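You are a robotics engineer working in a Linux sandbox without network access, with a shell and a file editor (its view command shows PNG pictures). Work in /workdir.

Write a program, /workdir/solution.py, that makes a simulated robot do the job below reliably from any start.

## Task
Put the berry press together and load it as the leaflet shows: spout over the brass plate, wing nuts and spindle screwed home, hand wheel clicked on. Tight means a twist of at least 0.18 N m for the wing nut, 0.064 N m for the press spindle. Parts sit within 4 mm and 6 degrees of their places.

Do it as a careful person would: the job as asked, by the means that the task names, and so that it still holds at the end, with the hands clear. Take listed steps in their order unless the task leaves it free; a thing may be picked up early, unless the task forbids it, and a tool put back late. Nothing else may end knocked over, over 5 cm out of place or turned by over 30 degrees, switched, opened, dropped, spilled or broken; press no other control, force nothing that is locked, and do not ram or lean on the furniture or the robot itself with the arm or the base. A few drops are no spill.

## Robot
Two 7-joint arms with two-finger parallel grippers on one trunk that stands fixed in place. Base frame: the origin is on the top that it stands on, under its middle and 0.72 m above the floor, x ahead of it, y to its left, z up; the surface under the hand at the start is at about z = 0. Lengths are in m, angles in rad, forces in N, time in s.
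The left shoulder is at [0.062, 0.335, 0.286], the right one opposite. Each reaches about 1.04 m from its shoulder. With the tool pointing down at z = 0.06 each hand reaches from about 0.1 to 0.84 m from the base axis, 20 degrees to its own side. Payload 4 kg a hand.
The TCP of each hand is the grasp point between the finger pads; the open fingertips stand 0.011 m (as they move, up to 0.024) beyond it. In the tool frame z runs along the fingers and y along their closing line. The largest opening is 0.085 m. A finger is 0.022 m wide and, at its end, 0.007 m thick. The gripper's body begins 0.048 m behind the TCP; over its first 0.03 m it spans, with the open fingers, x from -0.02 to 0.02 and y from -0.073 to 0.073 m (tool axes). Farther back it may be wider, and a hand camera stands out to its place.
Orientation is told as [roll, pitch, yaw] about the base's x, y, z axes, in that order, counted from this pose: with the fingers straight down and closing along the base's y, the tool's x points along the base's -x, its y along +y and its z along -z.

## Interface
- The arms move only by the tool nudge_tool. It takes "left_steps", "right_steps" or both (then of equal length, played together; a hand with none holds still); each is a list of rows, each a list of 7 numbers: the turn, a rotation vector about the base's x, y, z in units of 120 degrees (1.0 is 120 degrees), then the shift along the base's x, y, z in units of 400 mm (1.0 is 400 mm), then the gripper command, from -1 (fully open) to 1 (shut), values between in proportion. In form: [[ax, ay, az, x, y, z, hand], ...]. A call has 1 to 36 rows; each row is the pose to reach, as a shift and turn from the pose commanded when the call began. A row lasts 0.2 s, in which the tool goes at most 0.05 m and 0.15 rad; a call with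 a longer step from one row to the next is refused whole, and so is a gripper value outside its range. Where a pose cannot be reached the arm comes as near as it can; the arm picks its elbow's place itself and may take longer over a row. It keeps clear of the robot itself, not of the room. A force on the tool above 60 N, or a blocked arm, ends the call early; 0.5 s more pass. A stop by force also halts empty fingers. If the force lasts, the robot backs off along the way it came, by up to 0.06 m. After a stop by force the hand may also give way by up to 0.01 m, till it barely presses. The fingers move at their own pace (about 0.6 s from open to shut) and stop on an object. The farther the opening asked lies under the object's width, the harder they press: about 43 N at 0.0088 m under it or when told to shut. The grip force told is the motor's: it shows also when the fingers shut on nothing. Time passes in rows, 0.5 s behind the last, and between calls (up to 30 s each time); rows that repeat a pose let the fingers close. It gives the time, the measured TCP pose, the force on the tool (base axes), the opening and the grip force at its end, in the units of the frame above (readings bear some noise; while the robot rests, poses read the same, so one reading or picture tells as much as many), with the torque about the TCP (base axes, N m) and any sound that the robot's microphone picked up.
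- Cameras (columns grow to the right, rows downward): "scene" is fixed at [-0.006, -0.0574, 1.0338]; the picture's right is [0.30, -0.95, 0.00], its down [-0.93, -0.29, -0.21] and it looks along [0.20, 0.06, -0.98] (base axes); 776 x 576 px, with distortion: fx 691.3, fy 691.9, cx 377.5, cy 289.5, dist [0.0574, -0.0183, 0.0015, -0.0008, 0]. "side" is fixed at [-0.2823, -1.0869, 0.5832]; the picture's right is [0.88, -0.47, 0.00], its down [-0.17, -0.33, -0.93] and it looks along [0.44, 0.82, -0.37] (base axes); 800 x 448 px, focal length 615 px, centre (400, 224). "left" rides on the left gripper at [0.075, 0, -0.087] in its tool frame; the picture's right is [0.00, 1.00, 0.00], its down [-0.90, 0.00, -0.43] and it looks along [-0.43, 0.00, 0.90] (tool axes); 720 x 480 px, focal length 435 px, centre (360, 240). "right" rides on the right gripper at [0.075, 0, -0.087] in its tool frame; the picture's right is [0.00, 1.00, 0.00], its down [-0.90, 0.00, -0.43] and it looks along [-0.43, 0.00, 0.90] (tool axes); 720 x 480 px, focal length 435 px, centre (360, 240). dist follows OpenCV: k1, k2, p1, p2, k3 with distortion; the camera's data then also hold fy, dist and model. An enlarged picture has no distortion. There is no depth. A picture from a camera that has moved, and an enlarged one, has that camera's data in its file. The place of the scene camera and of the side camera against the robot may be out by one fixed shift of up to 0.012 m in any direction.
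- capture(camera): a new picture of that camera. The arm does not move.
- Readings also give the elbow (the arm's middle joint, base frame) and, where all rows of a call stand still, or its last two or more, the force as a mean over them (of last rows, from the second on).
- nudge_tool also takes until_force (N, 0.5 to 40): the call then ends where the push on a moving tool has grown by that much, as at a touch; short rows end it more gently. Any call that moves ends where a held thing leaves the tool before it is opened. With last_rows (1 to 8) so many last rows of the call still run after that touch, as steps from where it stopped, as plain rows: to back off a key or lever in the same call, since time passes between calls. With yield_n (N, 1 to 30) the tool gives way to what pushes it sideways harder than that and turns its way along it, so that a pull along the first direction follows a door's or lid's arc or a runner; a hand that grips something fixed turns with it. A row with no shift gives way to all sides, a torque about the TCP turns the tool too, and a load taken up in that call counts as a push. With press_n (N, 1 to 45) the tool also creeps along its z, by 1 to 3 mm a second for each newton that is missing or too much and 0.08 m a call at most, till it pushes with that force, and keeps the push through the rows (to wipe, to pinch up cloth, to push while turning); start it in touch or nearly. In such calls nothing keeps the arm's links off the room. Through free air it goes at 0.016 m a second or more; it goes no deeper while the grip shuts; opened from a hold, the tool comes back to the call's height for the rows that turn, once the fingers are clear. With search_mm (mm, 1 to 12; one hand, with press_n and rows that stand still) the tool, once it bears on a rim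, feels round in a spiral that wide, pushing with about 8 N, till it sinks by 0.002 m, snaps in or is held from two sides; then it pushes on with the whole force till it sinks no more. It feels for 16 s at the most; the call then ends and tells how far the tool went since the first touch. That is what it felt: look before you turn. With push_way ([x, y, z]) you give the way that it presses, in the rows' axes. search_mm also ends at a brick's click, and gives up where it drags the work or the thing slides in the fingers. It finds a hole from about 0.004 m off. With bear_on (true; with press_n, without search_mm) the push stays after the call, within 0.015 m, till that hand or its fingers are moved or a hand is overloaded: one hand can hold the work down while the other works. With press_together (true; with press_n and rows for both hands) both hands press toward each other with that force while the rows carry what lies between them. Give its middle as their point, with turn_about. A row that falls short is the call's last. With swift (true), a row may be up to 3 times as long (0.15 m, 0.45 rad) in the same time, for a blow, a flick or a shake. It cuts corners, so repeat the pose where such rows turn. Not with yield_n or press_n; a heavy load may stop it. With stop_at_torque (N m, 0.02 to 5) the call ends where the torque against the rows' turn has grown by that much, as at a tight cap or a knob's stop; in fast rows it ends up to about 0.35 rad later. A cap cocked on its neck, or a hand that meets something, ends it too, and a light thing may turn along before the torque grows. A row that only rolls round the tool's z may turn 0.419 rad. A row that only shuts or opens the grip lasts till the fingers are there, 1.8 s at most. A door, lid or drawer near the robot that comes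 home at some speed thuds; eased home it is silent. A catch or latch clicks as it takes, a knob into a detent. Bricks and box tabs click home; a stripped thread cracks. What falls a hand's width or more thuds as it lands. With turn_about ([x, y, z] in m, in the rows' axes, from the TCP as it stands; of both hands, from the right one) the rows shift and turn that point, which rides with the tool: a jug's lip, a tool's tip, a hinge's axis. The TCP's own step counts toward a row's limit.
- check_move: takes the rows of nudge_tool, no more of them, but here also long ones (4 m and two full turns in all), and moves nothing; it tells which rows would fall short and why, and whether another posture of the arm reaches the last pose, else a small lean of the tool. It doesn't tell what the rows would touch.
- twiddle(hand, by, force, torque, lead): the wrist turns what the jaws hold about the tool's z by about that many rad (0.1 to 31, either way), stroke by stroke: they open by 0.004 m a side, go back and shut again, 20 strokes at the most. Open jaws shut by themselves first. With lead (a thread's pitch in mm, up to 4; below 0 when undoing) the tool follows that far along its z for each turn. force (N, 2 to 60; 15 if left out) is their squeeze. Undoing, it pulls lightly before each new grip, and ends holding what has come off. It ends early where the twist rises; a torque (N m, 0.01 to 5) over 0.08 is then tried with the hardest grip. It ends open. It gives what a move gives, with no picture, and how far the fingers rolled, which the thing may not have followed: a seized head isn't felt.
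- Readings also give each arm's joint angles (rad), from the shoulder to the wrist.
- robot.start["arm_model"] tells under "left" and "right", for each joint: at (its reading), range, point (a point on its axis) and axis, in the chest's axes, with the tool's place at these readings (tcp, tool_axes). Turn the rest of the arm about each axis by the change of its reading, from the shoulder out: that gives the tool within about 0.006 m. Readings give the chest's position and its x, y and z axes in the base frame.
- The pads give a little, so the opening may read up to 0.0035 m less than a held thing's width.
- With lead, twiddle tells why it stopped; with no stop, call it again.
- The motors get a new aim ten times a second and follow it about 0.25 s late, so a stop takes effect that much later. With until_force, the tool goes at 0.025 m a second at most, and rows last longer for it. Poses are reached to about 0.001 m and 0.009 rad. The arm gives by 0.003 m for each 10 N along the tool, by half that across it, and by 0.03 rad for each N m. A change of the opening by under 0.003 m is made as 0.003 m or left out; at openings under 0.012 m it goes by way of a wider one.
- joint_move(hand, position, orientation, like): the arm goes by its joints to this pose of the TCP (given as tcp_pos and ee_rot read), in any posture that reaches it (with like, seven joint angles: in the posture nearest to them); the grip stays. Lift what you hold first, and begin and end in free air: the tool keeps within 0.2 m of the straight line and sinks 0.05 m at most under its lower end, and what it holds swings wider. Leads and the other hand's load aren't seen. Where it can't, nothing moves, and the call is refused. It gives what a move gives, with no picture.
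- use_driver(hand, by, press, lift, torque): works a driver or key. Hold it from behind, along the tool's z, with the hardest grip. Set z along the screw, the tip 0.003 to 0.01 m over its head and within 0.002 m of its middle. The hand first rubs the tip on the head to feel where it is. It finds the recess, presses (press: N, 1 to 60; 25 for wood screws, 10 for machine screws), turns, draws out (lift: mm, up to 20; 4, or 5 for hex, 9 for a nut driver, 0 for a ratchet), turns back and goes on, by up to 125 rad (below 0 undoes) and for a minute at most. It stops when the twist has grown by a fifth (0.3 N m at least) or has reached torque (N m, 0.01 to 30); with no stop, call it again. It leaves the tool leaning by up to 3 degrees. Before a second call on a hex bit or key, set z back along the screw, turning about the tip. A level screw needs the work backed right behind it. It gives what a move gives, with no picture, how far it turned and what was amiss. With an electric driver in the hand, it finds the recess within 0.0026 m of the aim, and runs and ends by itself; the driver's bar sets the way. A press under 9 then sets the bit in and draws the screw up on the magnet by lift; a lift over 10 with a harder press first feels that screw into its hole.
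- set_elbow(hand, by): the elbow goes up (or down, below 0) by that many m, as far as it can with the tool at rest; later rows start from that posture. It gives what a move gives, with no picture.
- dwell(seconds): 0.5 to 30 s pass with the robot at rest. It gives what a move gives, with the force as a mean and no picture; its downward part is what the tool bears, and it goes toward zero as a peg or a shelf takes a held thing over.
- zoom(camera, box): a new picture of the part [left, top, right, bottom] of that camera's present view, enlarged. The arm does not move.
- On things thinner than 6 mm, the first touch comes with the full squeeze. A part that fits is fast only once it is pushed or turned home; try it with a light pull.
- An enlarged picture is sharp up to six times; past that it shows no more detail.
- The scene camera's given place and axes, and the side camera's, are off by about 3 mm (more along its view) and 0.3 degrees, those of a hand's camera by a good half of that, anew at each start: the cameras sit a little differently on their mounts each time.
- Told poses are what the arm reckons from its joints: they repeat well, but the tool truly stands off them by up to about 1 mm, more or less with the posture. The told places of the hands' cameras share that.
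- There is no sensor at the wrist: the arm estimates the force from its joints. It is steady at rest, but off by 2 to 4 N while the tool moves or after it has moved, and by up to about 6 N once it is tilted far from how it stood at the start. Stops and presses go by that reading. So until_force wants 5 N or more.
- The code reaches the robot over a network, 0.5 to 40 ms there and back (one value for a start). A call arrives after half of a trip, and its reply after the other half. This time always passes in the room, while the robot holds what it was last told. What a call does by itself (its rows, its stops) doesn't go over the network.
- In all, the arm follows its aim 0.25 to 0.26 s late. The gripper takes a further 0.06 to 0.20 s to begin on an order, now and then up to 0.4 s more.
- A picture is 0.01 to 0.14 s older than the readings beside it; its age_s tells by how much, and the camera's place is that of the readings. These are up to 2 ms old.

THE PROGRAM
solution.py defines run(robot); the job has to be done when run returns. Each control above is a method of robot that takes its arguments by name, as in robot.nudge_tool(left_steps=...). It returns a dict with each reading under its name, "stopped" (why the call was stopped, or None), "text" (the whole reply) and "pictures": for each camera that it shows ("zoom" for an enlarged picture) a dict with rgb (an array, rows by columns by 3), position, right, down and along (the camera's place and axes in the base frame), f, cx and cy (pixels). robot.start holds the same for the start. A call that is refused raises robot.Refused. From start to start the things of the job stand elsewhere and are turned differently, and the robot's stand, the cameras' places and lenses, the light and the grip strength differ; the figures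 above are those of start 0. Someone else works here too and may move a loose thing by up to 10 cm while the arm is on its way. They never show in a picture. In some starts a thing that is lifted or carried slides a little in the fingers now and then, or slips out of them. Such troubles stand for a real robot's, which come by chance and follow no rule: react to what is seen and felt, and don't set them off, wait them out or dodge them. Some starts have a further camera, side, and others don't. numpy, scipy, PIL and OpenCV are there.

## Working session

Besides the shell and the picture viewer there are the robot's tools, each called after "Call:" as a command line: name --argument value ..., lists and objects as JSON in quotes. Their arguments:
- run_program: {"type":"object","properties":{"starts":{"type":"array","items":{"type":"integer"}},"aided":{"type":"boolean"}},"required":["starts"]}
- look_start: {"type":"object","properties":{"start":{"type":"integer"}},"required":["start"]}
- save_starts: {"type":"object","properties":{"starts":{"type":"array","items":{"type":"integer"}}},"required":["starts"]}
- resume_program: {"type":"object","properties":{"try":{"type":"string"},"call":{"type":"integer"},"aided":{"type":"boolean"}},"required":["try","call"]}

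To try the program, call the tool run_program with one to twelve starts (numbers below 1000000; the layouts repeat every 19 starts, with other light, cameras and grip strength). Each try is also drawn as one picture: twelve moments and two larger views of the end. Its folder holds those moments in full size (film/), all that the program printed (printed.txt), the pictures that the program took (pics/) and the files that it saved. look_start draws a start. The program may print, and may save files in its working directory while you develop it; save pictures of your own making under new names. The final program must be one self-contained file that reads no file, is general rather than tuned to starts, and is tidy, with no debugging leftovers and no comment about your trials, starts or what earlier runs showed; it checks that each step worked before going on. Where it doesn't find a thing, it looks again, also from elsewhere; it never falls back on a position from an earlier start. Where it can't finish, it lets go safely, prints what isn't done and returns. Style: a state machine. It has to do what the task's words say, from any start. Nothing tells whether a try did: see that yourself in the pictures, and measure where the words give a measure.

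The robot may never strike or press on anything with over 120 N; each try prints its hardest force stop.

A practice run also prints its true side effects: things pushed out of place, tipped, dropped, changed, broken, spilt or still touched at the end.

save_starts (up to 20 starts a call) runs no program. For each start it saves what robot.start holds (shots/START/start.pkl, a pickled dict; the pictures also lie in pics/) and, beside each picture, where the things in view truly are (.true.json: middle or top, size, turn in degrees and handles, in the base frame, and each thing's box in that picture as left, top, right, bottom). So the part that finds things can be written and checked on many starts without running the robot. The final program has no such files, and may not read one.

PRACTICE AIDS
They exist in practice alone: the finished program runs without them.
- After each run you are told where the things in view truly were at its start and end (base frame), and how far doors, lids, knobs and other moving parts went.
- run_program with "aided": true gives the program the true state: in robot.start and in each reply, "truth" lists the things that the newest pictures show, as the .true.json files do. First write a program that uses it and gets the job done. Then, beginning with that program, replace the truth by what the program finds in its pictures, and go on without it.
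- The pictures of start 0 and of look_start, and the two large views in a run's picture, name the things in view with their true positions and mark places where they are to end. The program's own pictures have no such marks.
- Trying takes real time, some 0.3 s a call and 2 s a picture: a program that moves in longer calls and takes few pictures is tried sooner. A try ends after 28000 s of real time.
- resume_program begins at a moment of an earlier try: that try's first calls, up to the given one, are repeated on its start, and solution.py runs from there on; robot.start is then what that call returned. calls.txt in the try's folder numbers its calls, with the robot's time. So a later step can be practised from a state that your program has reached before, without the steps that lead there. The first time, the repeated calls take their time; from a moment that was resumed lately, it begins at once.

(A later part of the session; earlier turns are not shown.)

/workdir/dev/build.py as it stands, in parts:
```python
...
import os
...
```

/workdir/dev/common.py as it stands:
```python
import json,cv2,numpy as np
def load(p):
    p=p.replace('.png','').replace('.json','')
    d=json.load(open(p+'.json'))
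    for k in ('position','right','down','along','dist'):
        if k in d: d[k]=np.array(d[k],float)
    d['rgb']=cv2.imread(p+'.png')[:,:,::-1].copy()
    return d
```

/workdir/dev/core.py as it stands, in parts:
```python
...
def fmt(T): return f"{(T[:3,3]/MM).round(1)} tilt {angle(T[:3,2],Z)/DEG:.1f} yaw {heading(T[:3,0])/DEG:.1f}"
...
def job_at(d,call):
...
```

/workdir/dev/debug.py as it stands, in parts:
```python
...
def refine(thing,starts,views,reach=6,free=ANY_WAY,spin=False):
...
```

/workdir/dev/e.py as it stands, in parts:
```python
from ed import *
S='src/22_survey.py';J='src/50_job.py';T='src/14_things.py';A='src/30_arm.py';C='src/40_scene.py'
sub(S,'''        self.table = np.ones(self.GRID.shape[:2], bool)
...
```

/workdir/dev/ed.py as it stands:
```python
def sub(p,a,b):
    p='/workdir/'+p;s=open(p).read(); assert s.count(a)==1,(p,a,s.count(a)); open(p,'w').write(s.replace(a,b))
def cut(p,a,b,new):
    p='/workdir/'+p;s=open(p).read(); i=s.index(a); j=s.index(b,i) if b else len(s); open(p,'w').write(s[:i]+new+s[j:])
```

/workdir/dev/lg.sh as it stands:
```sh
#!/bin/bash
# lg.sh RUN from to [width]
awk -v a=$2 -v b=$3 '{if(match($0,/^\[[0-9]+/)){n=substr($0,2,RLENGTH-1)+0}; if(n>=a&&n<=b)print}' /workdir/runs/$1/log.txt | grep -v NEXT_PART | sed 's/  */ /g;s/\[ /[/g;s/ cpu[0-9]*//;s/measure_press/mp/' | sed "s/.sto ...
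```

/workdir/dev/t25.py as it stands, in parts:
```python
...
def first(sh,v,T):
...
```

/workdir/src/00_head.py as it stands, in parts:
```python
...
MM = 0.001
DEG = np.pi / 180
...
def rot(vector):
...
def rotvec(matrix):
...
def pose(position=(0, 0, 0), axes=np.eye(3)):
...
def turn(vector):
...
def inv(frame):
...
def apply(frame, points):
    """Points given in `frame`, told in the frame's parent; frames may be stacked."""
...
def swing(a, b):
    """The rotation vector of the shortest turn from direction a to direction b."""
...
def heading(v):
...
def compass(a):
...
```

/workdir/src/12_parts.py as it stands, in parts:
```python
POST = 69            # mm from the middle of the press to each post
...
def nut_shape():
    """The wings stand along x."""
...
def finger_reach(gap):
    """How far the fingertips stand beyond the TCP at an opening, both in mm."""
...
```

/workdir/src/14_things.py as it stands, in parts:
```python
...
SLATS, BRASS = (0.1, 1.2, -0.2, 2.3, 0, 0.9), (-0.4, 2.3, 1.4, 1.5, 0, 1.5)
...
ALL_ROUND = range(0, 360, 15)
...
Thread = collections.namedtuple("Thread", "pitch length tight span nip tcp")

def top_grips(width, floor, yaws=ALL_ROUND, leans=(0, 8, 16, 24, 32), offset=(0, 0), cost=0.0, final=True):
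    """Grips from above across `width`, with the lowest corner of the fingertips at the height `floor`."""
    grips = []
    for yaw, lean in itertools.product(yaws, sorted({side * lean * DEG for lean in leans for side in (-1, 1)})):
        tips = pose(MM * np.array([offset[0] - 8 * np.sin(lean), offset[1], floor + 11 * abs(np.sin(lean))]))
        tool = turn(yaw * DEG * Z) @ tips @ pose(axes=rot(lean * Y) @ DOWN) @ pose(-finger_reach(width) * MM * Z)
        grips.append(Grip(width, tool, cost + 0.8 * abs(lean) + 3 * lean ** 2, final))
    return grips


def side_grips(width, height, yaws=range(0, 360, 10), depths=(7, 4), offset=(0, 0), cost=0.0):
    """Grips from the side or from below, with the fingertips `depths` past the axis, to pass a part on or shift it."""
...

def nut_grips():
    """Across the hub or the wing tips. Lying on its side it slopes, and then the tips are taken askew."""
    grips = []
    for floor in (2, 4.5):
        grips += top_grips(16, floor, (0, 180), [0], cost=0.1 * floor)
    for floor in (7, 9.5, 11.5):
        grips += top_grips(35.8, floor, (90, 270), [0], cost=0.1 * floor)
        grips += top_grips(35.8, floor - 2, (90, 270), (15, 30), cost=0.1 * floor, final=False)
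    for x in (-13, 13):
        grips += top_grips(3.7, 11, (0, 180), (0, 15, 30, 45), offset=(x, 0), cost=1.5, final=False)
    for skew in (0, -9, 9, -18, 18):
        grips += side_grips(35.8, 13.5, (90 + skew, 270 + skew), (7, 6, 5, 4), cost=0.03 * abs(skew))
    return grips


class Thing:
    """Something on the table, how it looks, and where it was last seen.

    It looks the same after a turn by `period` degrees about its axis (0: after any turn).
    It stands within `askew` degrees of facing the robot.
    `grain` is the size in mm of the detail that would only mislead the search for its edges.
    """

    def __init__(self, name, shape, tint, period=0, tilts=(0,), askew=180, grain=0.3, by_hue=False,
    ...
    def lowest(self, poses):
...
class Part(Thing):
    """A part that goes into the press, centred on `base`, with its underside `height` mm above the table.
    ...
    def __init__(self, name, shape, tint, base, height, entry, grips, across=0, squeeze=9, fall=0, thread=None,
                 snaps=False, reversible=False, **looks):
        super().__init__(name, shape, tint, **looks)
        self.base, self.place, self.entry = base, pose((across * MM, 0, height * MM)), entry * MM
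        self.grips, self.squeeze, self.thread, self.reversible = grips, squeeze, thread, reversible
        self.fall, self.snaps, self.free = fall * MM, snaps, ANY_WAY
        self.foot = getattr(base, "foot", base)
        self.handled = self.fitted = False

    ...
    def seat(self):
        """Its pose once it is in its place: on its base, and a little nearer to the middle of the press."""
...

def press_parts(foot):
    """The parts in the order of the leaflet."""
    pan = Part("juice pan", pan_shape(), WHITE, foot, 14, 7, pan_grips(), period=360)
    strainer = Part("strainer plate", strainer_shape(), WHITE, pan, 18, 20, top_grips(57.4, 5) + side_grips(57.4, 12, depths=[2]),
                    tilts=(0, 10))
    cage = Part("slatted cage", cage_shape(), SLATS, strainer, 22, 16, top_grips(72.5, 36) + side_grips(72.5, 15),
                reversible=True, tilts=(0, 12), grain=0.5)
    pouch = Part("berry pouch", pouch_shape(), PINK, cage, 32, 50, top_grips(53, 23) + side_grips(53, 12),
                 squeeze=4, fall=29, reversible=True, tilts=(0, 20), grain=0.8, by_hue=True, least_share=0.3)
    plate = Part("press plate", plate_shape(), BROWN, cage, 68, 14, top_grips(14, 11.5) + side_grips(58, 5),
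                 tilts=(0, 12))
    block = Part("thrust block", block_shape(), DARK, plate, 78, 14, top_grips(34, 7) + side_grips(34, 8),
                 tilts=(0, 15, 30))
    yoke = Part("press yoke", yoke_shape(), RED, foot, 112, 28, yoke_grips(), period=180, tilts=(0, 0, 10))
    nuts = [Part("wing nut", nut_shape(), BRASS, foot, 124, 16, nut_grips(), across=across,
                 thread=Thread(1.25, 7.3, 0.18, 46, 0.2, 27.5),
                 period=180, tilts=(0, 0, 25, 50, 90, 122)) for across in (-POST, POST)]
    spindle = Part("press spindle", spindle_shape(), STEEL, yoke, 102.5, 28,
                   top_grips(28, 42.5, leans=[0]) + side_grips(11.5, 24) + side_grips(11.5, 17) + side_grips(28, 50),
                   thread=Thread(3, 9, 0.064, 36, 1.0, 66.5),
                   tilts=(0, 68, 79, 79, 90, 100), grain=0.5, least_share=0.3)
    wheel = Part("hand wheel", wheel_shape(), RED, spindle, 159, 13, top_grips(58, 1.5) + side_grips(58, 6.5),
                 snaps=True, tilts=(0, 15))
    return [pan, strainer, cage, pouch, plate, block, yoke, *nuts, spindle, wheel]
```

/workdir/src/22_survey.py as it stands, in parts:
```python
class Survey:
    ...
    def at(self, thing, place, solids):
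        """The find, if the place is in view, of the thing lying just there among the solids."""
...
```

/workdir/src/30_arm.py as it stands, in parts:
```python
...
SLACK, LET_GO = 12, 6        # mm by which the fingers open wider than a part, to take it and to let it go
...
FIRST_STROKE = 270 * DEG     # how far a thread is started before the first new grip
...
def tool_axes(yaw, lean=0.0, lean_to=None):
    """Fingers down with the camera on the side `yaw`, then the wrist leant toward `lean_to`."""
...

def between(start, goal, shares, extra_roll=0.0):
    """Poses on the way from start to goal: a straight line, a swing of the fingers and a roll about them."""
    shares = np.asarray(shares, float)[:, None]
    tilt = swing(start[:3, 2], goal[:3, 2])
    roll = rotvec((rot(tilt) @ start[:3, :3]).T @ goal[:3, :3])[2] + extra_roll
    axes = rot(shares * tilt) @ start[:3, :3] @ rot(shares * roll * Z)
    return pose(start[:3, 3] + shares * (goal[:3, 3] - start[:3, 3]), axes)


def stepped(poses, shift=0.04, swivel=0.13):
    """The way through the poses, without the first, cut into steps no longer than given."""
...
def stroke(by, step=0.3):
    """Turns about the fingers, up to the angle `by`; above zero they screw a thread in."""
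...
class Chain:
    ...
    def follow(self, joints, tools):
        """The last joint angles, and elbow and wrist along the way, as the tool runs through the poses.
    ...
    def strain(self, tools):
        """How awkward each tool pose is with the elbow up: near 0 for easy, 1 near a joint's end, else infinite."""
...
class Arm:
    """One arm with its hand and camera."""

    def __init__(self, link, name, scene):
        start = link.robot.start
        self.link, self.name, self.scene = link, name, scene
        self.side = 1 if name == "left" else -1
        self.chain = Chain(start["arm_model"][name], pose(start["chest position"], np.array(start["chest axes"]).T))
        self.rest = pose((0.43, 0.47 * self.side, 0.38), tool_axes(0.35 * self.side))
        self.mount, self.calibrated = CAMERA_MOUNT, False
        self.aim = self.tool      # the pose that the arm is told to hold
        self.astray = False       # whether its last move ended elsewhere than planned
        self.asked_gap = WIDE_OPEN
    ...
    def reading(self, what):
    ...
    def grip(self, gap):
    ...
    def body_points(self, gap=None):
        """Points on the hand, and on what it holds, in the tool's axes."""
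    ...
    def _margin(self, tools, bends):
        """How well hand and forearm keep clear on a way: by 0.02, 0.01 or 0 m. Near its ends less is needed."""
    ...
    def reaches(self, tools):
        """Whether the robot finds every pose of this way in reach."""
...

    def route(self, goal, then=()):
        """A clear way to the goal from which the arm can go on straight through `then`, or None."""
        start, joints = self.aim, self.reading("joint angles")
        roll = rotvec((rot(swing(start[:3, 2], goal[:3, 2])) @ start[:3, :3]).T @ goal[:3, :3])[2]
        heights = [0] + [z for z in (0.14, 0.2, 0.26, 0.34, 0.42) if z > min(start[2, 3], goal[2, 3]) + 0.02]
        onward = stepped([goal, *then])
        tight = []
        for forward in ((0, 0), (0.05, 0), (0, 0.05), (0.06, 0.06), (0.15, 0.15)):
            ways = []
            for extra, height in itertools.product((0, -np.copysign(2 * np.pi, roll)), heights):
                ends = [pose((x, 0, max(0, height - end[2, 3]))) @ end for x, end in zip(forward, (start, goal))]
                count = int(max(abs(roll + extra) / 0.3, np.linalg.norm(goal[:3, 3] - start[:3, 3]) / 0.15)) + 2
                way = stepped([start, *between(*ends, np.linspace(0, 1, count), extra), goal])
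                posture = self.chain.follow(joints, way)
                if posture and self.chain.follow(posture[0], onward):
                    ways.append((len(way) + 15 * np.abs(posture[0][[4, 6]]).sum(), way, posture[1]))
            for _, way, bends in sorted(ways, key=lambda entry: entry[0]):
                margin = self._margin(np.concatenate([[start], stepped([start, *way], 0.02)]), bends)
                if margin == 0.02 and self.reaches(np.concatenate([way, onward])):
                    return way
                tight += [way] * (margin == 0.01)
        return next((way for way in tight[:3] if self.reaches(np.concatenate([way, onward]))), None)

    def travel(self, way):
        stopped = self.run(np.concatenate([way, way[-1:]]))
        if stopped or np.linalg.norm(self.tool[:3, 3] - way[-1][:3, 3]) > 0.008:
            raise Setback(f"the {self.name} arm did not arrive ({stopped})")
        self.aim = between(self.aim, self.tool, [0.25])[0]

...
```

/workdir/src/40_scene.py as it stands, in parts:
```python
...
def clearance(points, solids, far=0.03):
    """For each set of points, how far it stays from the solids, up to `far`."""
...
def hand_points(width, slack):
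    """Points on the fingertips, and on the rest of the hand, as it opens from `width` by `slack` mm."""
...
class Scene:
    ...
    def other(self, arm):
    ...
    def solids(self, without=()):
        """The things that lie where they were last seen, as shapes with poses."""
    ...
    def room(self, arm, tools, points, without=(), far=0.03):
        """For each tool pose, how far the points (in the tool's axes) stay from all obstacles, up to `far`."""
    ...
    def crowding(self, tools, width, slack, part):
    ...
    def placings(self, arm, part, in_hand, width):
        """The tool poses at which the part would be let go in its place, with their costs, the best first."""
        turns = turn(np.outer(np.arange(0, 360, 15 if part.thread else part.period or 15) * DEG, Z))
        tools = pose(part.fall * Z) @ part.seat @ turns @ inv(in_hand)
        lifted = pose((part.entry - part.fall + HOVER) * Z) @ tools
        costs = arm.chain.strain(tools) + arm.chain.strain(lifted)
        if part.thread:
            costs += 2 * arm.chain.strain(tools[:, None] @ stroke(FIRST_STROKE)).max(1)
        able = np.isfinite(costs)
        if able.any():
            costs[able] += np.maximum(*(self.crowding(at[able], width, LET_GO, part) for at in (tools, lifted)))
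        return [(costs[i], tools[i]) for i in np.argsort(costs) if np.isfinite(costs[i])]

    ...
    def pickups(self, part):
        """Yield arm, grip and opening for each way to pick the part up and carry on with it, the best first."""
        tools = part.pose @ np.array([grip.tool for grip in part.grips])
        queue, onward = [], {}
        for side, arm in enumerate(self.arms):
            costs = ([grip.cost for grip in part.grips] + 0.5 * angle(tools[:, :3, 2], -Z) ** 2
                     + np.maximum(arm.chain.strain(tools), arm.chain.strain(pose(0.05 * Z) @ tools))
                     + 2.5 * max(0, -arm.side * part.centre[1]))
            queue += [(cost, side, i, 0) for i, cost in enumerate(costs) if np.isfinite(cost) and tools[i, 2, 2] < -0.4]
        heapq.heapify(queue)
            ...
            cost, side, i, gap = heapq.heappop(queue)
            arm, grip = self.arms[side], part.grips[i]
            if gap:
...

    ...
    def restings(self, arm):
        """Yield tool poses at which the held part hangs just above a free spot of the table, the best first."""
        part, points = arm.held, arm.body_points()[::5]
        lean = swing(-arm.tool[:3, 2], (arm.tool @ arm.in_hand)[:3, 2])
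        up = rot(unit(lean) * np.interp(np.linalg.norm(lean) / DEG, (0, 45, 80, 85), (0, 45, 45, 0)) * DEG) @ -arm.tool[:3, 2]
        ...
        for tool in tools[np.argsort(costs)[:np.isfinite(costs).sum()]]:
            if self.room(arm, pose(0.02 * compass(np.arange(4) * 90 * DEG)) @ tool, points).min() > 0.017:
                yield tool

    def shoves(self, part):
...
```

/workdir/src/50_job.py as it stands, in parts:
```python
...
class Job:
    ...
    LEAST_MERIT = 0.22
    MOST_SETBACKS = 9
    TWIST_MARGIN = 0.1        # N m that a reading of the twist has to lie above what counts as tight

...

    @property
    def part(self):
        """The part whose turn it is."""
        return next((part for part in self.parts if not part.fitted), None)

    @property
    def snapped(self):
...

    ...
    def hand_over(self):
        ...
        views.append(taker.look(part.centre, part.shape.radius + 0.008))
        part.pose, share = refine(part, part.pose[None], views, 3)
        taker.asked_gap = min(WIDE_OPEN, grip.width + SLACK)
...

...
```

View /workdir/view/a.png

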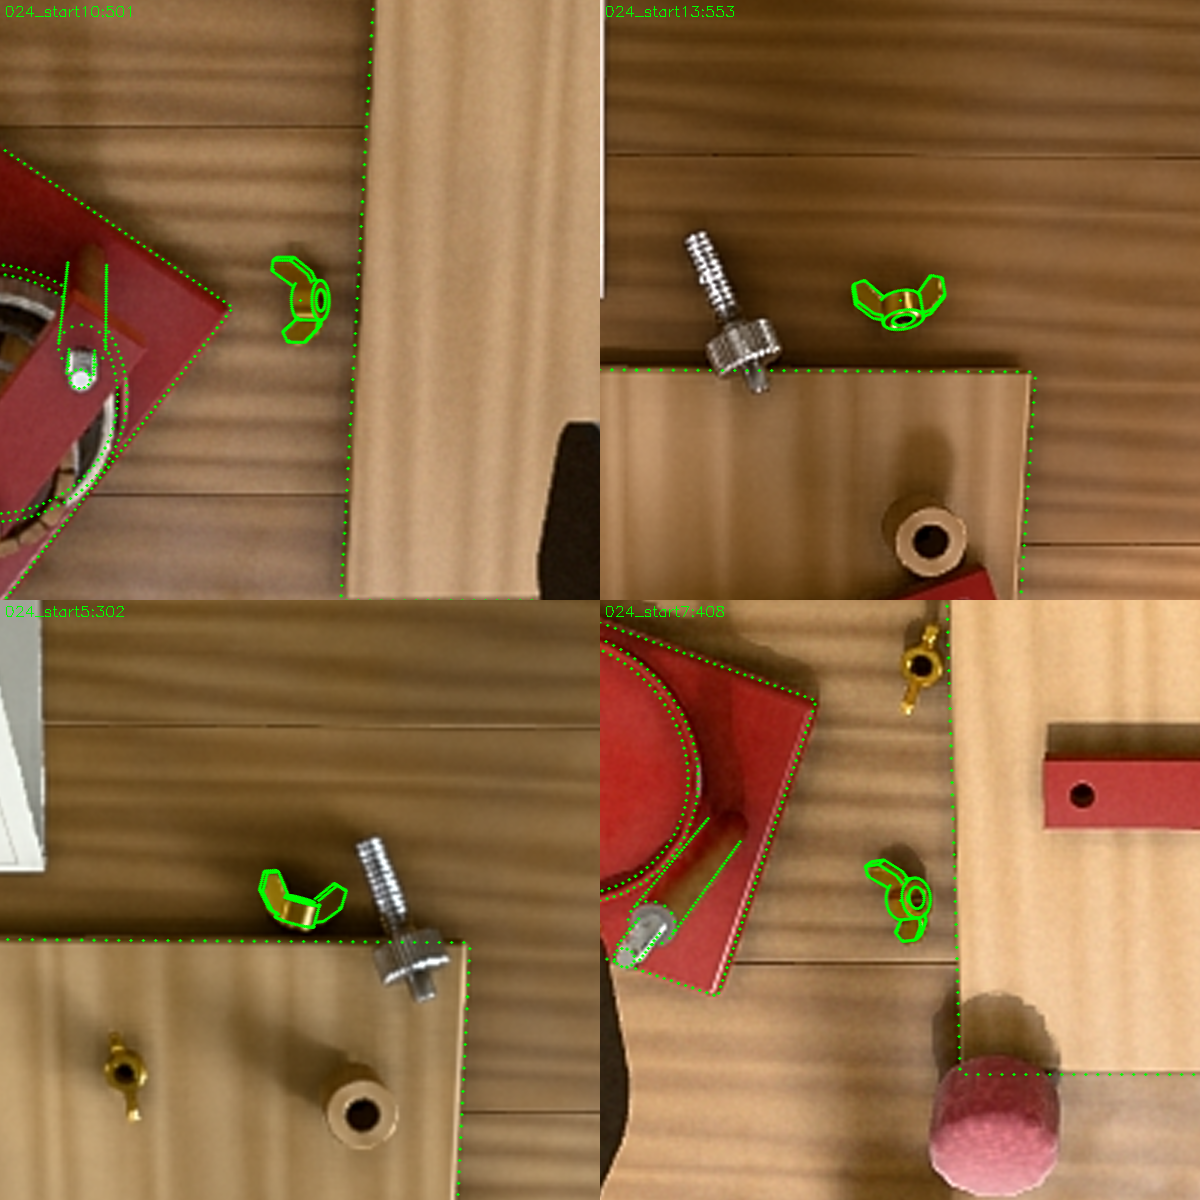

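```bash
cd /workdir/dev; cat t21.py; ./lg.sh 024_start9 514 540 400 | head -20; python - <<'E'
from core import *
job=job_at('../runs/024_start9',515);p=job.part;sc=job.scene;arm=job.arm
print('q',arm.reading('joint angles'),fmt(arm.tool))
for a in sc.arms:
    tools=pose(p.seat[:3,3]+0.03*Z,[tool_axes(y*DEG) for y in range(-180,180,15)])
    print(a.name,'strain',a.chain.strain(tools).round(1))
print('room',(sc.room(None,tools,hand_points(16,30)[1],[p])/MM).round())
for c,t in sc.placings(arm,p,arm.in_hand,arm.hold.width): print(round(c,2),round(heading(t[:3,0])/DEG), arm.route(pose(.026*Z)@t,t@[pose(),*stroke(FIRST_STROKE)]) is not None, arm.route(pose(.026*Z)@t) is not None)
for d in sorted(glob.glob('../runs/02[134]_*')):
    try: j=job_at(d,80);print(d[-11:],[(q.seat[:2,3]/MM).round() for q in j.parts[7:10]])
    except Exception as e: pass
E
```

```text
from core import *
job=job_at('../runs/024_start9',515);p=job.part;sc=job.scene;a=job.arm;print(fmt(p.seat),a.hold.width)
for a2 in sc.arms:
    print(a2.name,[(round(c,1),round(heading(t[:3,0])/DEG)) for c,t in sc.placings(a2,p,a.in_hand,a.hold.width)])
    T=p.seat@turn(np.outer(np.arange(0,360,30)*DEG,Z))@inv(a.in_hand);tips,rest=hand_points(16,6)
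    print(heading(T[:,:3,0]).round(1),a2.chain.strain(T).round(1),a2.chain.strain(T[:,None]@stroke(FIRST_STROKE)).max(1).round(1),(sc.room(None,T,rest,[p])/MM).round(),sep='\n')
[515 t692] CARRY WING NUT right
 [515] SETBACK in carry wing nut: the right arm finds no way to bring the wing nut to the press
[515 t692] RECOVER WING NUT right
[515 t692] PUT_DOWN WING NUT right
 # 518 nudge_tool right {'until_force': 6} ['stopped in row 9 (right hand): FORCE'] z 39.2 F [-0.8 0.6 1.6] M [0.01 -0.17 -0.01] gap 16.0 grip 27.7 q7 -0.225
 # 519 nudge_tool right {} [] z 39.1 F [-0.6 0.7 1.2] M [0.01 -0.15 -0.01] gap 28.0 grip 0.0 q7 -0.225
[519 t698] RECOVER WING NUT right
[522 t702] FINISH WING NUT right
fitted 7/11 real 1068 138
q [-0.026  1.265 -0.143  0.784  0.087  1.88  -0.099] [ 521.4 -314.4   51.4] tilt 135.2 yaw -1.4
left strain [0.1 0.1 0.1 0.1 0.1 0.1 0.  0.  0.  0.  0.1 0.1 0.1 0.1 0.1 0.2 0.3 0.5 0.9 inf inf 0.6 0.3 0.2]
right strain [0.1 0.2 0.3 0.6 inf inf 0.9 0.5 0.3 0.2 0.1 0.1 0.1 0.1 0.1 0.1 0.  0.  0.  0.1 0.1 0.1 0.1 0.1]
room [16. 16. 16. 16. 16. 16. 16. 16. 16. 16. 16. 16. 16. 16. 16. 16. 16. 16. 16. 16. 16. 16. 16. 16.]
1.62 -158 False False
1.82 -143 False False
2.04 -173 False False
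3.07 -128 False False
/021_start0 [array([307.,  35.]), array([ 304., -103.]), array([ 391., -248.])]
/021_start1 [array([284.,  53.]), array([146.,  51.]), array([ 434., -269.])]
021_start10 [array([371., -66.]), array([258.,  14.]), array([ 325., -349.])]
/021_start2 [array([385., 122.]), array([256.,  72.]), array([ 323., -138.])]
/021_start3 [array([348., -34.]), array([213., -64.]), array([ 349., -409.])]
/021_start4 [array([323.,  89.]), array([324., -49.]), array([ 346., -308.])]
/021_start5 [array([ 362., -125.]), array([347.,  12.]), array([ 328., -396.])]
/021_start6 [array([229., 135.]), array([263.,   1.]), array([ 468., -236.])]
/021_start7 [array([376., 191.]), array([326.,  63.]), array([ 341., -145.])]
/021_start9 [array([174.,  -7.]), array([301., -60.]), array([ 341., -294.])]
023_start10 [array([370., -66.]), array([258.,  15.]), array([ 325., -349.])]
023_start11 [array([337., -35.]), array([468.,   9.]), array([ 377., -422.])]
023_start12 [array([260., -90.]), array([286.,  46.]), array([ 342., -295.])]
023_start13 [array([ 400., -156.]), array([390., -18.]), array([ 375., -374.])]
023_start14 [array([370., -72.]), array([240., -24.]), array([ 397., -426.])]
023_start15 [array([368.,  29.]), array([ 391., -107.]), array([ 349., -299.])]
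023_start16 [array([370.,  45.]), array([345., -90.]), array([ 356., -325.])]
023_start17 [array([ 324., -119.]), array([349.,  17.]), array([ 352., -287.])]
023_start18 [array([280., 120.]), array([226.,  -7.]), array([ 350., -323.])]
/023_start4 [array([323.,  89.]), array([323., -49.]), array([ 346., -308.])]
/023_start5 [array([ 362., -125.]), array([347.,  12.]), array([ 329., -396.])]
/023_start9 [array([174.,  -7.]), array([301., -60.]), array([ 341., -295.])]
/024_start0 [array([307.,  35.]), array([ 303., -103.]), array([ 391., -248.])]
/024_start1 [array([283.,  53.]), array([145.,  52.]), array([ 434., -269.])]
024_start10 [array([371., -66.]), array([258.,  14.]), array([ 325., -349.])]
024_start13 [array([ 400., -156.]), array([390., -19.]), array([ 375., -373.])]
024_start14 [array([370., -72.]), array([240., -25.]), array([ 397., -426.])]
024_start16 [array([370.,  45.]), array([345., -91.]), array([ 356., -325.])]
/024_start2 [array([385., 122.]), array([256.,  72.]), array([ 323., -138.])]
/024_start3 [array([348., -34.]), array([214., -64.]), array([ 349., -409.])]
/024_start4 [array([324.,  89.]), array([324., -49.]), array([ 346., -308.])]
/024_start5 [array([ 363., -125.]), array([348.,  12.]), array([ 328., -396.])]
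/024_start7 [array([375., 191.]), array([326.,  63.]), array([ 341., -146.])]
/024_start9 [array([174.,  -6.]), array([301., -60.]), array([ 341., -295.])]
```

```bash
cd /workdir/dev; cat > t31.py <<'E'
from core import *
job=job_at('../runs/'+sys.argv[1],int(sys.argv[2]));p=job.part;sc=job.scene;self=job.arm
print(self.name,self.chain.limits.T,self.reading('joint angles'))
for c,t in sc.placings(self,p,self.in_hand,self.hold.width)[:2]:
    goal=pose(.026*Z)@t;print('yaw',heading(t[:3,0])/DEG)
    start, joints = self.aim, self.reading("joint angles")
    roll = rotvec((rot(swing(start[:3, 2], goal[:3, 2])) @ start[:3, :3]).T @ goal[:3, :3])[2]
    for forward in ((0,0),(0.15,.15)):
      for extra, height in itertools.product((0, -np.copysign(2 * np.pi, roll)), (0.2,.34)):
        ends = [pose((x, 0, max(0, height - end[2, 3]))) @ end for x, end in zip(forward, (start, goal))]
        count = int(max(abs(roll + extra) / 0.3, np.linalg.norm(goal[:3, 3] - start[:3, 3]) / 0.15)) + 2
        way = stepped([start, *between(*ends, np.linspace(0, 1, count), extra), goal])
        ok=self.chain.follow(joints, way);lim=self.chain.limits.copy();self.chain.limits*=9
        q,b=self.chain.follow(joints, way);q2=self.chain.follow(q,stepped([goal,t,*(t@stroke(FIRST_STROKE))]))[0];self.chain.limits=lim
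        print(forward,round(roll+extra,1),height,ok is not None,q.round(2),q2[6].round(2),self._margin(np.concatenate([[start], stepped([start, *way], 0.02)]), b))
E
python t31.py 024_start9 515; grep -n "finds no way" ../runs/023_start18/log.txt | head -3
```

```text
right [[-3.054 -2.199 -3.054  0.035 -3.054 -2.042 -3.054]
 [ 3.054  2.199  3.054  2.531  3.054  2.042  3.054]] [-0.026  1.265 -0.143  0.784  0.087  1.88  -0.099]
yaw -157.7453335565243
(0, 0) 2.7 0.2 False [ 1.38  0.25  0.18  2.04 -0.06  0.86 -3.91] -7.87 0.02
228:  [343] SETBACK in carry wing nut: the left arm finds no way to bring the wing nut to the pressTraceback (most recent call last):
  File "/workdir/dev/t31.py", line 14, in <module>
    q,b=self.chain.follow(joints, way);q2=self.chain.follow(q,stepped([goal,t,*(t@stroke(FIRST_STROKE))]))[0];self.chain.limits=lim
    ^^^
TypeError: cannot unpack non-iterable NoneType object
```

```bash
cd /workdir/dev; python - <<'E'
from ed import *
cut('src/30_arm.py','''    def route(self, goal, then=()):''','''    def travel(self, way):''','''    def _ways(self, goal, forward, righted):
        """Yield ways up, across and down to the goal, at several heights and rolling either way round.

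        At the top they lie `forward` of their two ends, with the fingers `righted` by that share.
        """
        start = self.aim
        heights = [0] + [z for z in (0.14, 0.2, 0.26, 0.34, 0.42) if z > min(start[2, 3], goal[2, 3]) + 0.02]
        for height in heights:
            a, b = (pose(end[:3, 3] + (x, 0, max(0, height - end[2, 3])),
                         rot(righted * swing(end[:3, 2], -Z)) @ end[:3, :3]) for x, end in zip(forward, (start, goal)))
            roll = roll_between(a, b)
            for extra in (0, -np.copysign(2 * np.pi, roll)):
                count = int(max(abs(roll + extra) / 0.3, np.linalg.norm((b - a)[:3, 3]) / 0.15)) + 2
                yield stepped([start, *between(a, b, np.linspace(0, 1, count), extra), goal])

    def route(self, goal, then=()):
        """A clear way to the goal from which the arm can go on straight through `then`, or None."""
        onward, tight = stepped([goal, *then]), []
        for forward, righted in self.DETOURS:
            ways = []
            for way in self._ways(goal, forward, righted):
                posture = self.chain.follow(self.reading("joint angles"), way)
                if posture and self.chain.follow(posture[0], onward):
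                    ways.append((len(way) + 15 * np.abs(posture[0][[4, 6]]).sum(), way, posture[1]))
            for _, way, bends in sorted(ways, key=lambda entry: entry[0]):
                margin = self._margin(np.concatenate([[self.aim], stepped([self.aim, *way], 0.02)]), bends)
                if margin == 0.02 and self.reaches(np.concatenate([way, onward])):
                    return way
                tight += [way] * (margin == 0.01)
        return next((way for way in tight[:3] if self.reaches(np.concatenate([way, onward]))), None)

''')
sub('src/30_arm.py','''    """One arm with its hand and camera."""
''','''    """One arm with its hand and camera."""

    DETOURS = (((0, 0), 0), ((0.01, 0.01), 1), ((0.05, 0), 0), ((0, 0.05), 0), ((0.06, 0.06), 0.7), ((0.15, 0.15), 0))
''')
sub('src/30_arm.py','''def between(start''','''def roll_between(start, goal):
    """The turn about the z axis that is left between two poses once that axis has swung from one to the other."""
    return rotvec((rot(swing(start[:3, 2], goal[:3, 2])) @ start[:3, :3]).T @ goal[:3, :3])[2]


def between(start''')
sub('src/30_arm.py','''    tilt = swing(start[:3, 2], goal[:3, 2])
    roll = rotvec((rot(tilt) @ start[:3, :3]).T @ goal[:3, :3])[2] + extra_roll
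''','''    tilt, roll = swing(start[:3, 2], goal[:3, 2]), roll_between(start, goal) + extra_roll
''')
E
cat > t31.py <<'E'
from core import *
job=job_at('../runs/'+sys.argv[1],int(sys.argv[2]));p=job.part;sc=job.scene;self=job.arm
print(self.name,self.reading('joint angles'),fmt(self.tool))
for c,t in sc.placings(self,p,self.in_hand,self.hold.width)[:4]:
    goal=pose(.026*Z)@t;then=t@[pose(),*stroke(FIRST_STROKE)];print('yaw',heading(t[:3,0])/DEG,self.route(goal,then) is not None)
    for f,r in self.DETOURS[:2]:
        for way in list(self._ways(goal,f,r))[4:6]:
            q=self.chain.follow(self.reading('joint angles'),way)
            if q: q2=self.chain.follow(q[0],stepped([goal,*then]));print('  ',f,r,q[0].round(2),q2 and q2[0].round(2))
E
python t31.py 024_start9 515; python t31.py 023_start18 343
```

```text
right [-0.026  1.265 -0.143  0.784  0.087  1.88  -0.099] [ 521.4 -314.4   51.4] tilt 135.2 yaw -1.4
yaw -157.7453335565243 True
   (0.01, 0.01) 1 [ 0.39  0.5  -1.15  2.01  0.55  0.99  1.72] [ 1.3   0.3   0.09  2.08 -0.04  0.77 -2.37]
yaw -142.74533355652432 True
   (0.01, 0.01) 1 [ 0.37  0.53 -1.2   2.01  0.59  1.01  1.93] [ 1.27  0.3   0.05  2.07 -0.02  0.77 -2.12]
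yaw -172.7453335565243 True
   (0.01, 0.01) 1 [ 0.42  0.47 -1.1   2.01  0.51  0.97  1.5 ] [ 1.33  0.3   0.13  2.08 -0.06  0.77 -2.61]
yaw -127.74533355652429 True
   (0.01, 0.01) 1 [ 0.35  0.57 -1.26  2.01  0.63  1.04  2.15] [ 1.23  0.3   0.01  2.07 -0.    0.77 -1.88]
left [-0.178  1.372 -1.14   1.899 -0.77  -0.115  0.661] [ 439.6 -135.6   78.7] tilt 121.0 yaw 0.5
```

```bash
cd /workdir/dev; python - <<'E'
from core import *
job=job_at('../runs/023_start18',343);p=job.part;sc=job.scene;arm=job.arm
print(fmt(p.seat),arm.hold.width,fmt(arm.in_hand))
T=p.seat@turn(np.outer(np.arange(0,360,15)*DEG,Z))@inv(arm.in_hand)
print((heading(T[:,:3,0])/DEG).round());print(arm.chain.strain(T).round(1));print(arm.chain.strain(T[:,None]@stroke(FIRST_STROKE)).max(1).round(1))
tips,rest=hand_points(arm.hold.width,6)
print((sc.room(None,T,tips,[p])/MM).round(1),(sc.room(None,T,rest,[p])/MM).round())
print([(t.name,fmt(t.pose)) for t in job.parts[6:7]])
E
```

```text
[281.6 119.9 124. ] tilt 0.0 yaw -113.4 16 [ 1.1  0.  24.2] tilt 179.3 yaw -0.0
[-113.  -98.  -83.  -68.  -53.  -38.  -23.   -8.    7.   22.   37.   52.   67.   82.   97.  112.  127.  142.  157.  172. -173. -158. -143. -128.]
[0.1 0.1 0.1 0.1 0.1 0.1 0.1 0.1 0.1 0.1 0.1 0.2 0.2 0.2 0.4 0.7 inf inf 0.9 0.5 0.3 0.2 0.2 0.2]
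[inf inf inf inf inf inf inf inf inf inf inf inf 0.8 0.4 0.3 0.3 0.6 inf inf inf inf inf inf inf]
[-1.5 -1.5 -1.5 -1.5 -1.5 -1.5 -1.5 -1.6 -1.6 -1.7 -1.7 -1.7 -1.7 -1.7 -1.7 -1.7 -1.7 -1.7 -1.7 -1.7 -1.7 -1.6 -1.6 -1.6] [11. 11. 11. 11. 11. 11. 11. 11. 11. 11. 11. 11. 11. 11. 11. 11. 11. 11. 11. 11. 11. 11. 11. 11.]
[('press yoke', '[254.7  56.1 113.3] tilt 0.5 yaw 66.4')]
```

```bash
cd /workdir/dev; python - <<'E'
from ed import *
cut('src/14_things.py','def nut_grips():','class Thing:','''def nut_grips():
    """Across the hub or the wing tips; by one wing where there is no more room."""
    grips = side_grips(35.8, 13.5, (90, 270), (7, 4, 1.5))
    for floor in (2, 4.5):
        grips += top_grips(16, floor, (0, 180), [0], cost=0.1 * floor)
    for floor in (7, 9.5, 11.5):
        grips += top_grips(35.8, floor, (90, 270), [0], cost=0.1 * floor)
        grips += top_grips(35.8, floor - 2, (90, 270), (15, 30), cost=0.1 * floor, final=False)
    for x in (-13, 13):
        grips += top_grips(3.7, 11, (0, 180), (0, 15, 30, 45), offset=(x, 0), cost=1.5, final=False)
    return grips


''')
sub('src/14_things.py',"self.grips, self.squeeze, self.thread, self.reversible = grips,","self._grips, self.squeeze, self.thread, self.reversible = grips,")
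sub('src/14_things.py','''    @property
    def seat(self):''','''    @property
    def grips(self):
        return self._grips

    @property
    def seat(self):''')
sub('src/14_things.py','''def press_parts(foot):''','''class WingNut(Part):
    def __init__(self, foot, across):
        super().__init__("wing nut", nut_shape(), BRASS, foot, 124, 16, nut_grips(), across=across,
                         thread=Thread(1.25, 7.3, 0.18, 46, 0.2, 27.5), period=180, tilts=(0, 0, 25, 50, 90, 122))

    @property
    def grips(self):
        """Fallen over, it rests on a wing tip, so the fingertips have to go nearly down to what it lies on."""
        if self.pose[2, 2] > 0.4 or abs(self.pose[2, 0]) > 0.45:
            return self._grips
        tips = apply(self.pose, 13.5 * MM * Z)
        ground = inv(self.pose) @ pose((*tips[:2], self.lowest(self.pose)), rot(heading(self.pose[:3, 0]) * Z))
        low = top_grips(35.2, 0.5, (90, 270), [0], cost=1, final=False)
        low += top_grips(35.2, 0.3, (90, 270), (12, 24), cost=1.5, final=False)
        return self._grips + [grip._replace(tool=ground @ grip.tool) for grip in low]


def press_parts(foot):''')
cut('src/14_things.py','''    nuts = [Part("wing nut"''','''    spindle = Part(''','''    nuts = [WingNut(foot, across) for across in (-POST, POST)]
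''')
sub('src/40_scene.py','''            costs[able] += np.maximum(*(self.crowding(at[able], width, LET_GO, part) for at in (tools, lifted)))
''','''            lowest = pose((part.thread.length if part.thread else 1.5) * MM * Z) @ tools
            costs[able] += np.maximum(*(self.crowding(at[able], width, LET_GO, part) for at in (lowest, lifted)))
''')
sub('src/40_scene.py','''        tools = part.pose @ np.array([grip.tool for grip in part.grips])
        queue, onward = [], {}
''','''        grips, queue, onward = part.grips, [], {}
        sunk = np.clip(-self.room(None, part.pose[None], part.shape.corners, [part])[0], 0, 3 * MM)
        tools = pose(sunk * Z) @ part.pose @ np.array([grip.tool for grip in grips])
''')
sub('src/40_scene.py',"costs = ([grip.cost for grip in part.grips] +","costs = ([grip.cost for grip in grips] +")
sub('src/40_scene.py',"self.arms[side], part.grips[i]","self.arms[side], grips[i]")
sub('src/40_scene.py','''            if self.room(arm, pose(0.02 * compass(np.arange(4) * 90 * DEG)) @ tool, points).min() > 0.017:
                yield tool
''','''            around = apply(tool @ arm.in_hand, part.shape.centre) * (X + Y) + 5 * MM * Z + (part.shape.radius + 0.02) * ways
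            level = len(set(clearance(around[:, None], self.solids()) < 0)) == 1
            if level and self.room(arm, pose(0.02 * ways[::6]) @ tool, points).min() > 0.017:
                yield tool
''')
sub('src/40_scene.py','''hangs just above a free spot of the table, the best first."""
        part, points = arm.held, arm.body_points()[::5]
''','''hangs just above a free and level spot, the best first."""
        part, points, ways = arm.held, arm.body_points()[::5], compass(np.array(ALL_ROUND) * DEG)
''')
sub('src/50_job.py',"MOST_SETBACKS = 9","MOST_SETBACKS = 12")
sub('src/50_job.py',"part.pose, share = refine(part, part.pose[None], views, 3)","part.pose, _ = refine(part, part.pose[None], views, 4)")
E
python t20.py ../runs/024_start{10,13,5,7}; python - <<'E'
from core import *
for g in top_grips(35.2,0.3,(90,),(0,12,24)):
    pad=apply(g.tool,np.array([(x,17.6,finger_reach(35.2)) for x in (-11,0,11)])*MM)/MM;print(pad.round(1).tolist())
E
```

```text
24_start10 501 [ 351.8 -159.9   11.6] tilt 122.9 yaw -168.6 [('r', 35.2, False, 123, 0, 4), ('l', 35.2, False, 123, 0, 4), ('r', 35.2, False, 135, 12, 4)]  2.2
24_start10 689 [ 375.  -152.     7.1] tilt 90.1 yaw 61.1 [] [array([53., 14.]), array([53., 14.]), array([53., 14.])] 1.5
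24_start10 746 [ 385.7 -150.     7.1] tilt 90.3 yaw -99.3 [] [array([53., 14.]), array([53., 14.]), array([53., 14.])] 1.2
24_start13 553 [ 517.2 -410.7   12. ] tilt 123.2 yaw 94.4 [('r', 35.2, False, 123, 0, 4), ('r', 35.8, False, 120, 3, 4), ('r', 35.2, False, 111, 12, 4)]  0.6
024_start5 302 [ 503.  -344.2    7.2] tilt 90.4 yaw 75.9 [] [array([26., 15.]), array([29.,  8.]), array([29.,  8.])] 0.8
024_start5 475 [ 528.5 -337.4    8. ] tilt 89.5 yaw 73.4 [] [array([  8., -29.]), array([-15.,  26.]), array([  8., -29.])] 0.9
024_start5 532 [ 542.8 -355.    12.1] tilt 122.7 yaw 44.5 [] [array([-14.,  53.]), array([-8., 29.]), array([-14.,  53.])] 1.2
024_start7 408 [294.1 -11.1  11.5] tilt 122.2 yaw -157.4 [('l', 35.2, False, 122, 0, 4), ('r', 35.2, False, 122, 0, 4), ('r', 35.2, False, 122, 0, 4)]  1.6
024_start7 469 [294.6 -10.4  11.7] tilt 122.7 yaw -157.4 [('l', 35.2, False, 123, 0, 4), ('r', 35.2, False, 123, 0, 4), ('r', 35.2, False, 123, 0, 4)]  1.9
024_start7 526 [304.6  -3.   11.9] tilt 122.6 yaw -149.5 [('l', 35.2, False, 135, 12, 4), ('l', 35.8, False, 135, 12, 4), ('r', 35.2, False, 135, 12, 4)]  1.6
024_start7 588 [321.3   7.2   7.3] tilt 89.9 yaw 49.8 [] [array([-55.,   0.]), array([-30.,   0.]), array([-29.,   8.])] 3.8
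024_start7 645 [304.6  14.8   7.3] tilt 89.6 yaw 43.0 [] [array([-55.,   0.]), array([-55.,   0.]), array([-29.,  -8.])] 4.9
[[-17.6, 13.3, 9.2], [-17.6, 3.3, 4.8], [-17.6, -6.8, 0.3]]
[[-17.6, 12.4, 4.9], [-17.6, 1.7, 2.6], [-17.6, -9.1, 0.3]]
[[-17.6, 11.0, 0.3], [-17.6, 0.0, 0.3], [-17.6, -11.0, 0.3]]
[[-17.6, 9.1, 0.3], [-17.6, -1.7, 2.6], [-17.6, -12.4, 4.9]]
[[-17.6, 6.8, 0.3], [-17.6, -3.3, 4.8], [-17.6, -13.3, 9.2]]
```

```bash
cd /workdir/dev; python - <<'E'
from ed import *
sub('src/14_things.py','''offset=(0, 0), cost=0.0, final=True):
    """Grips from above across `width`, with the lowest corner of the fingertips at the height `floor`."""
''','''offset=(0, 0), cost=0.0, final=True, pivot=8):
    """Grips from above across `width`, with the lowest corner of the fingertips at the height `floor`.

    The fingers lean about a point that lies `pivot` mm behind their tips.
    """
''')
sub('src/14_things.py',"offset[0] - 8 * np.sin(lean)","offset[0] - pivot * np.sin(lean)")
sub('src/14_things.py',"(12, 24), cost=1.5, final=False)","(10, 18), cost=1.5, final=False, pivot=22)")
E
cd ..; python dev/build.py
```

```text
(no output)
```

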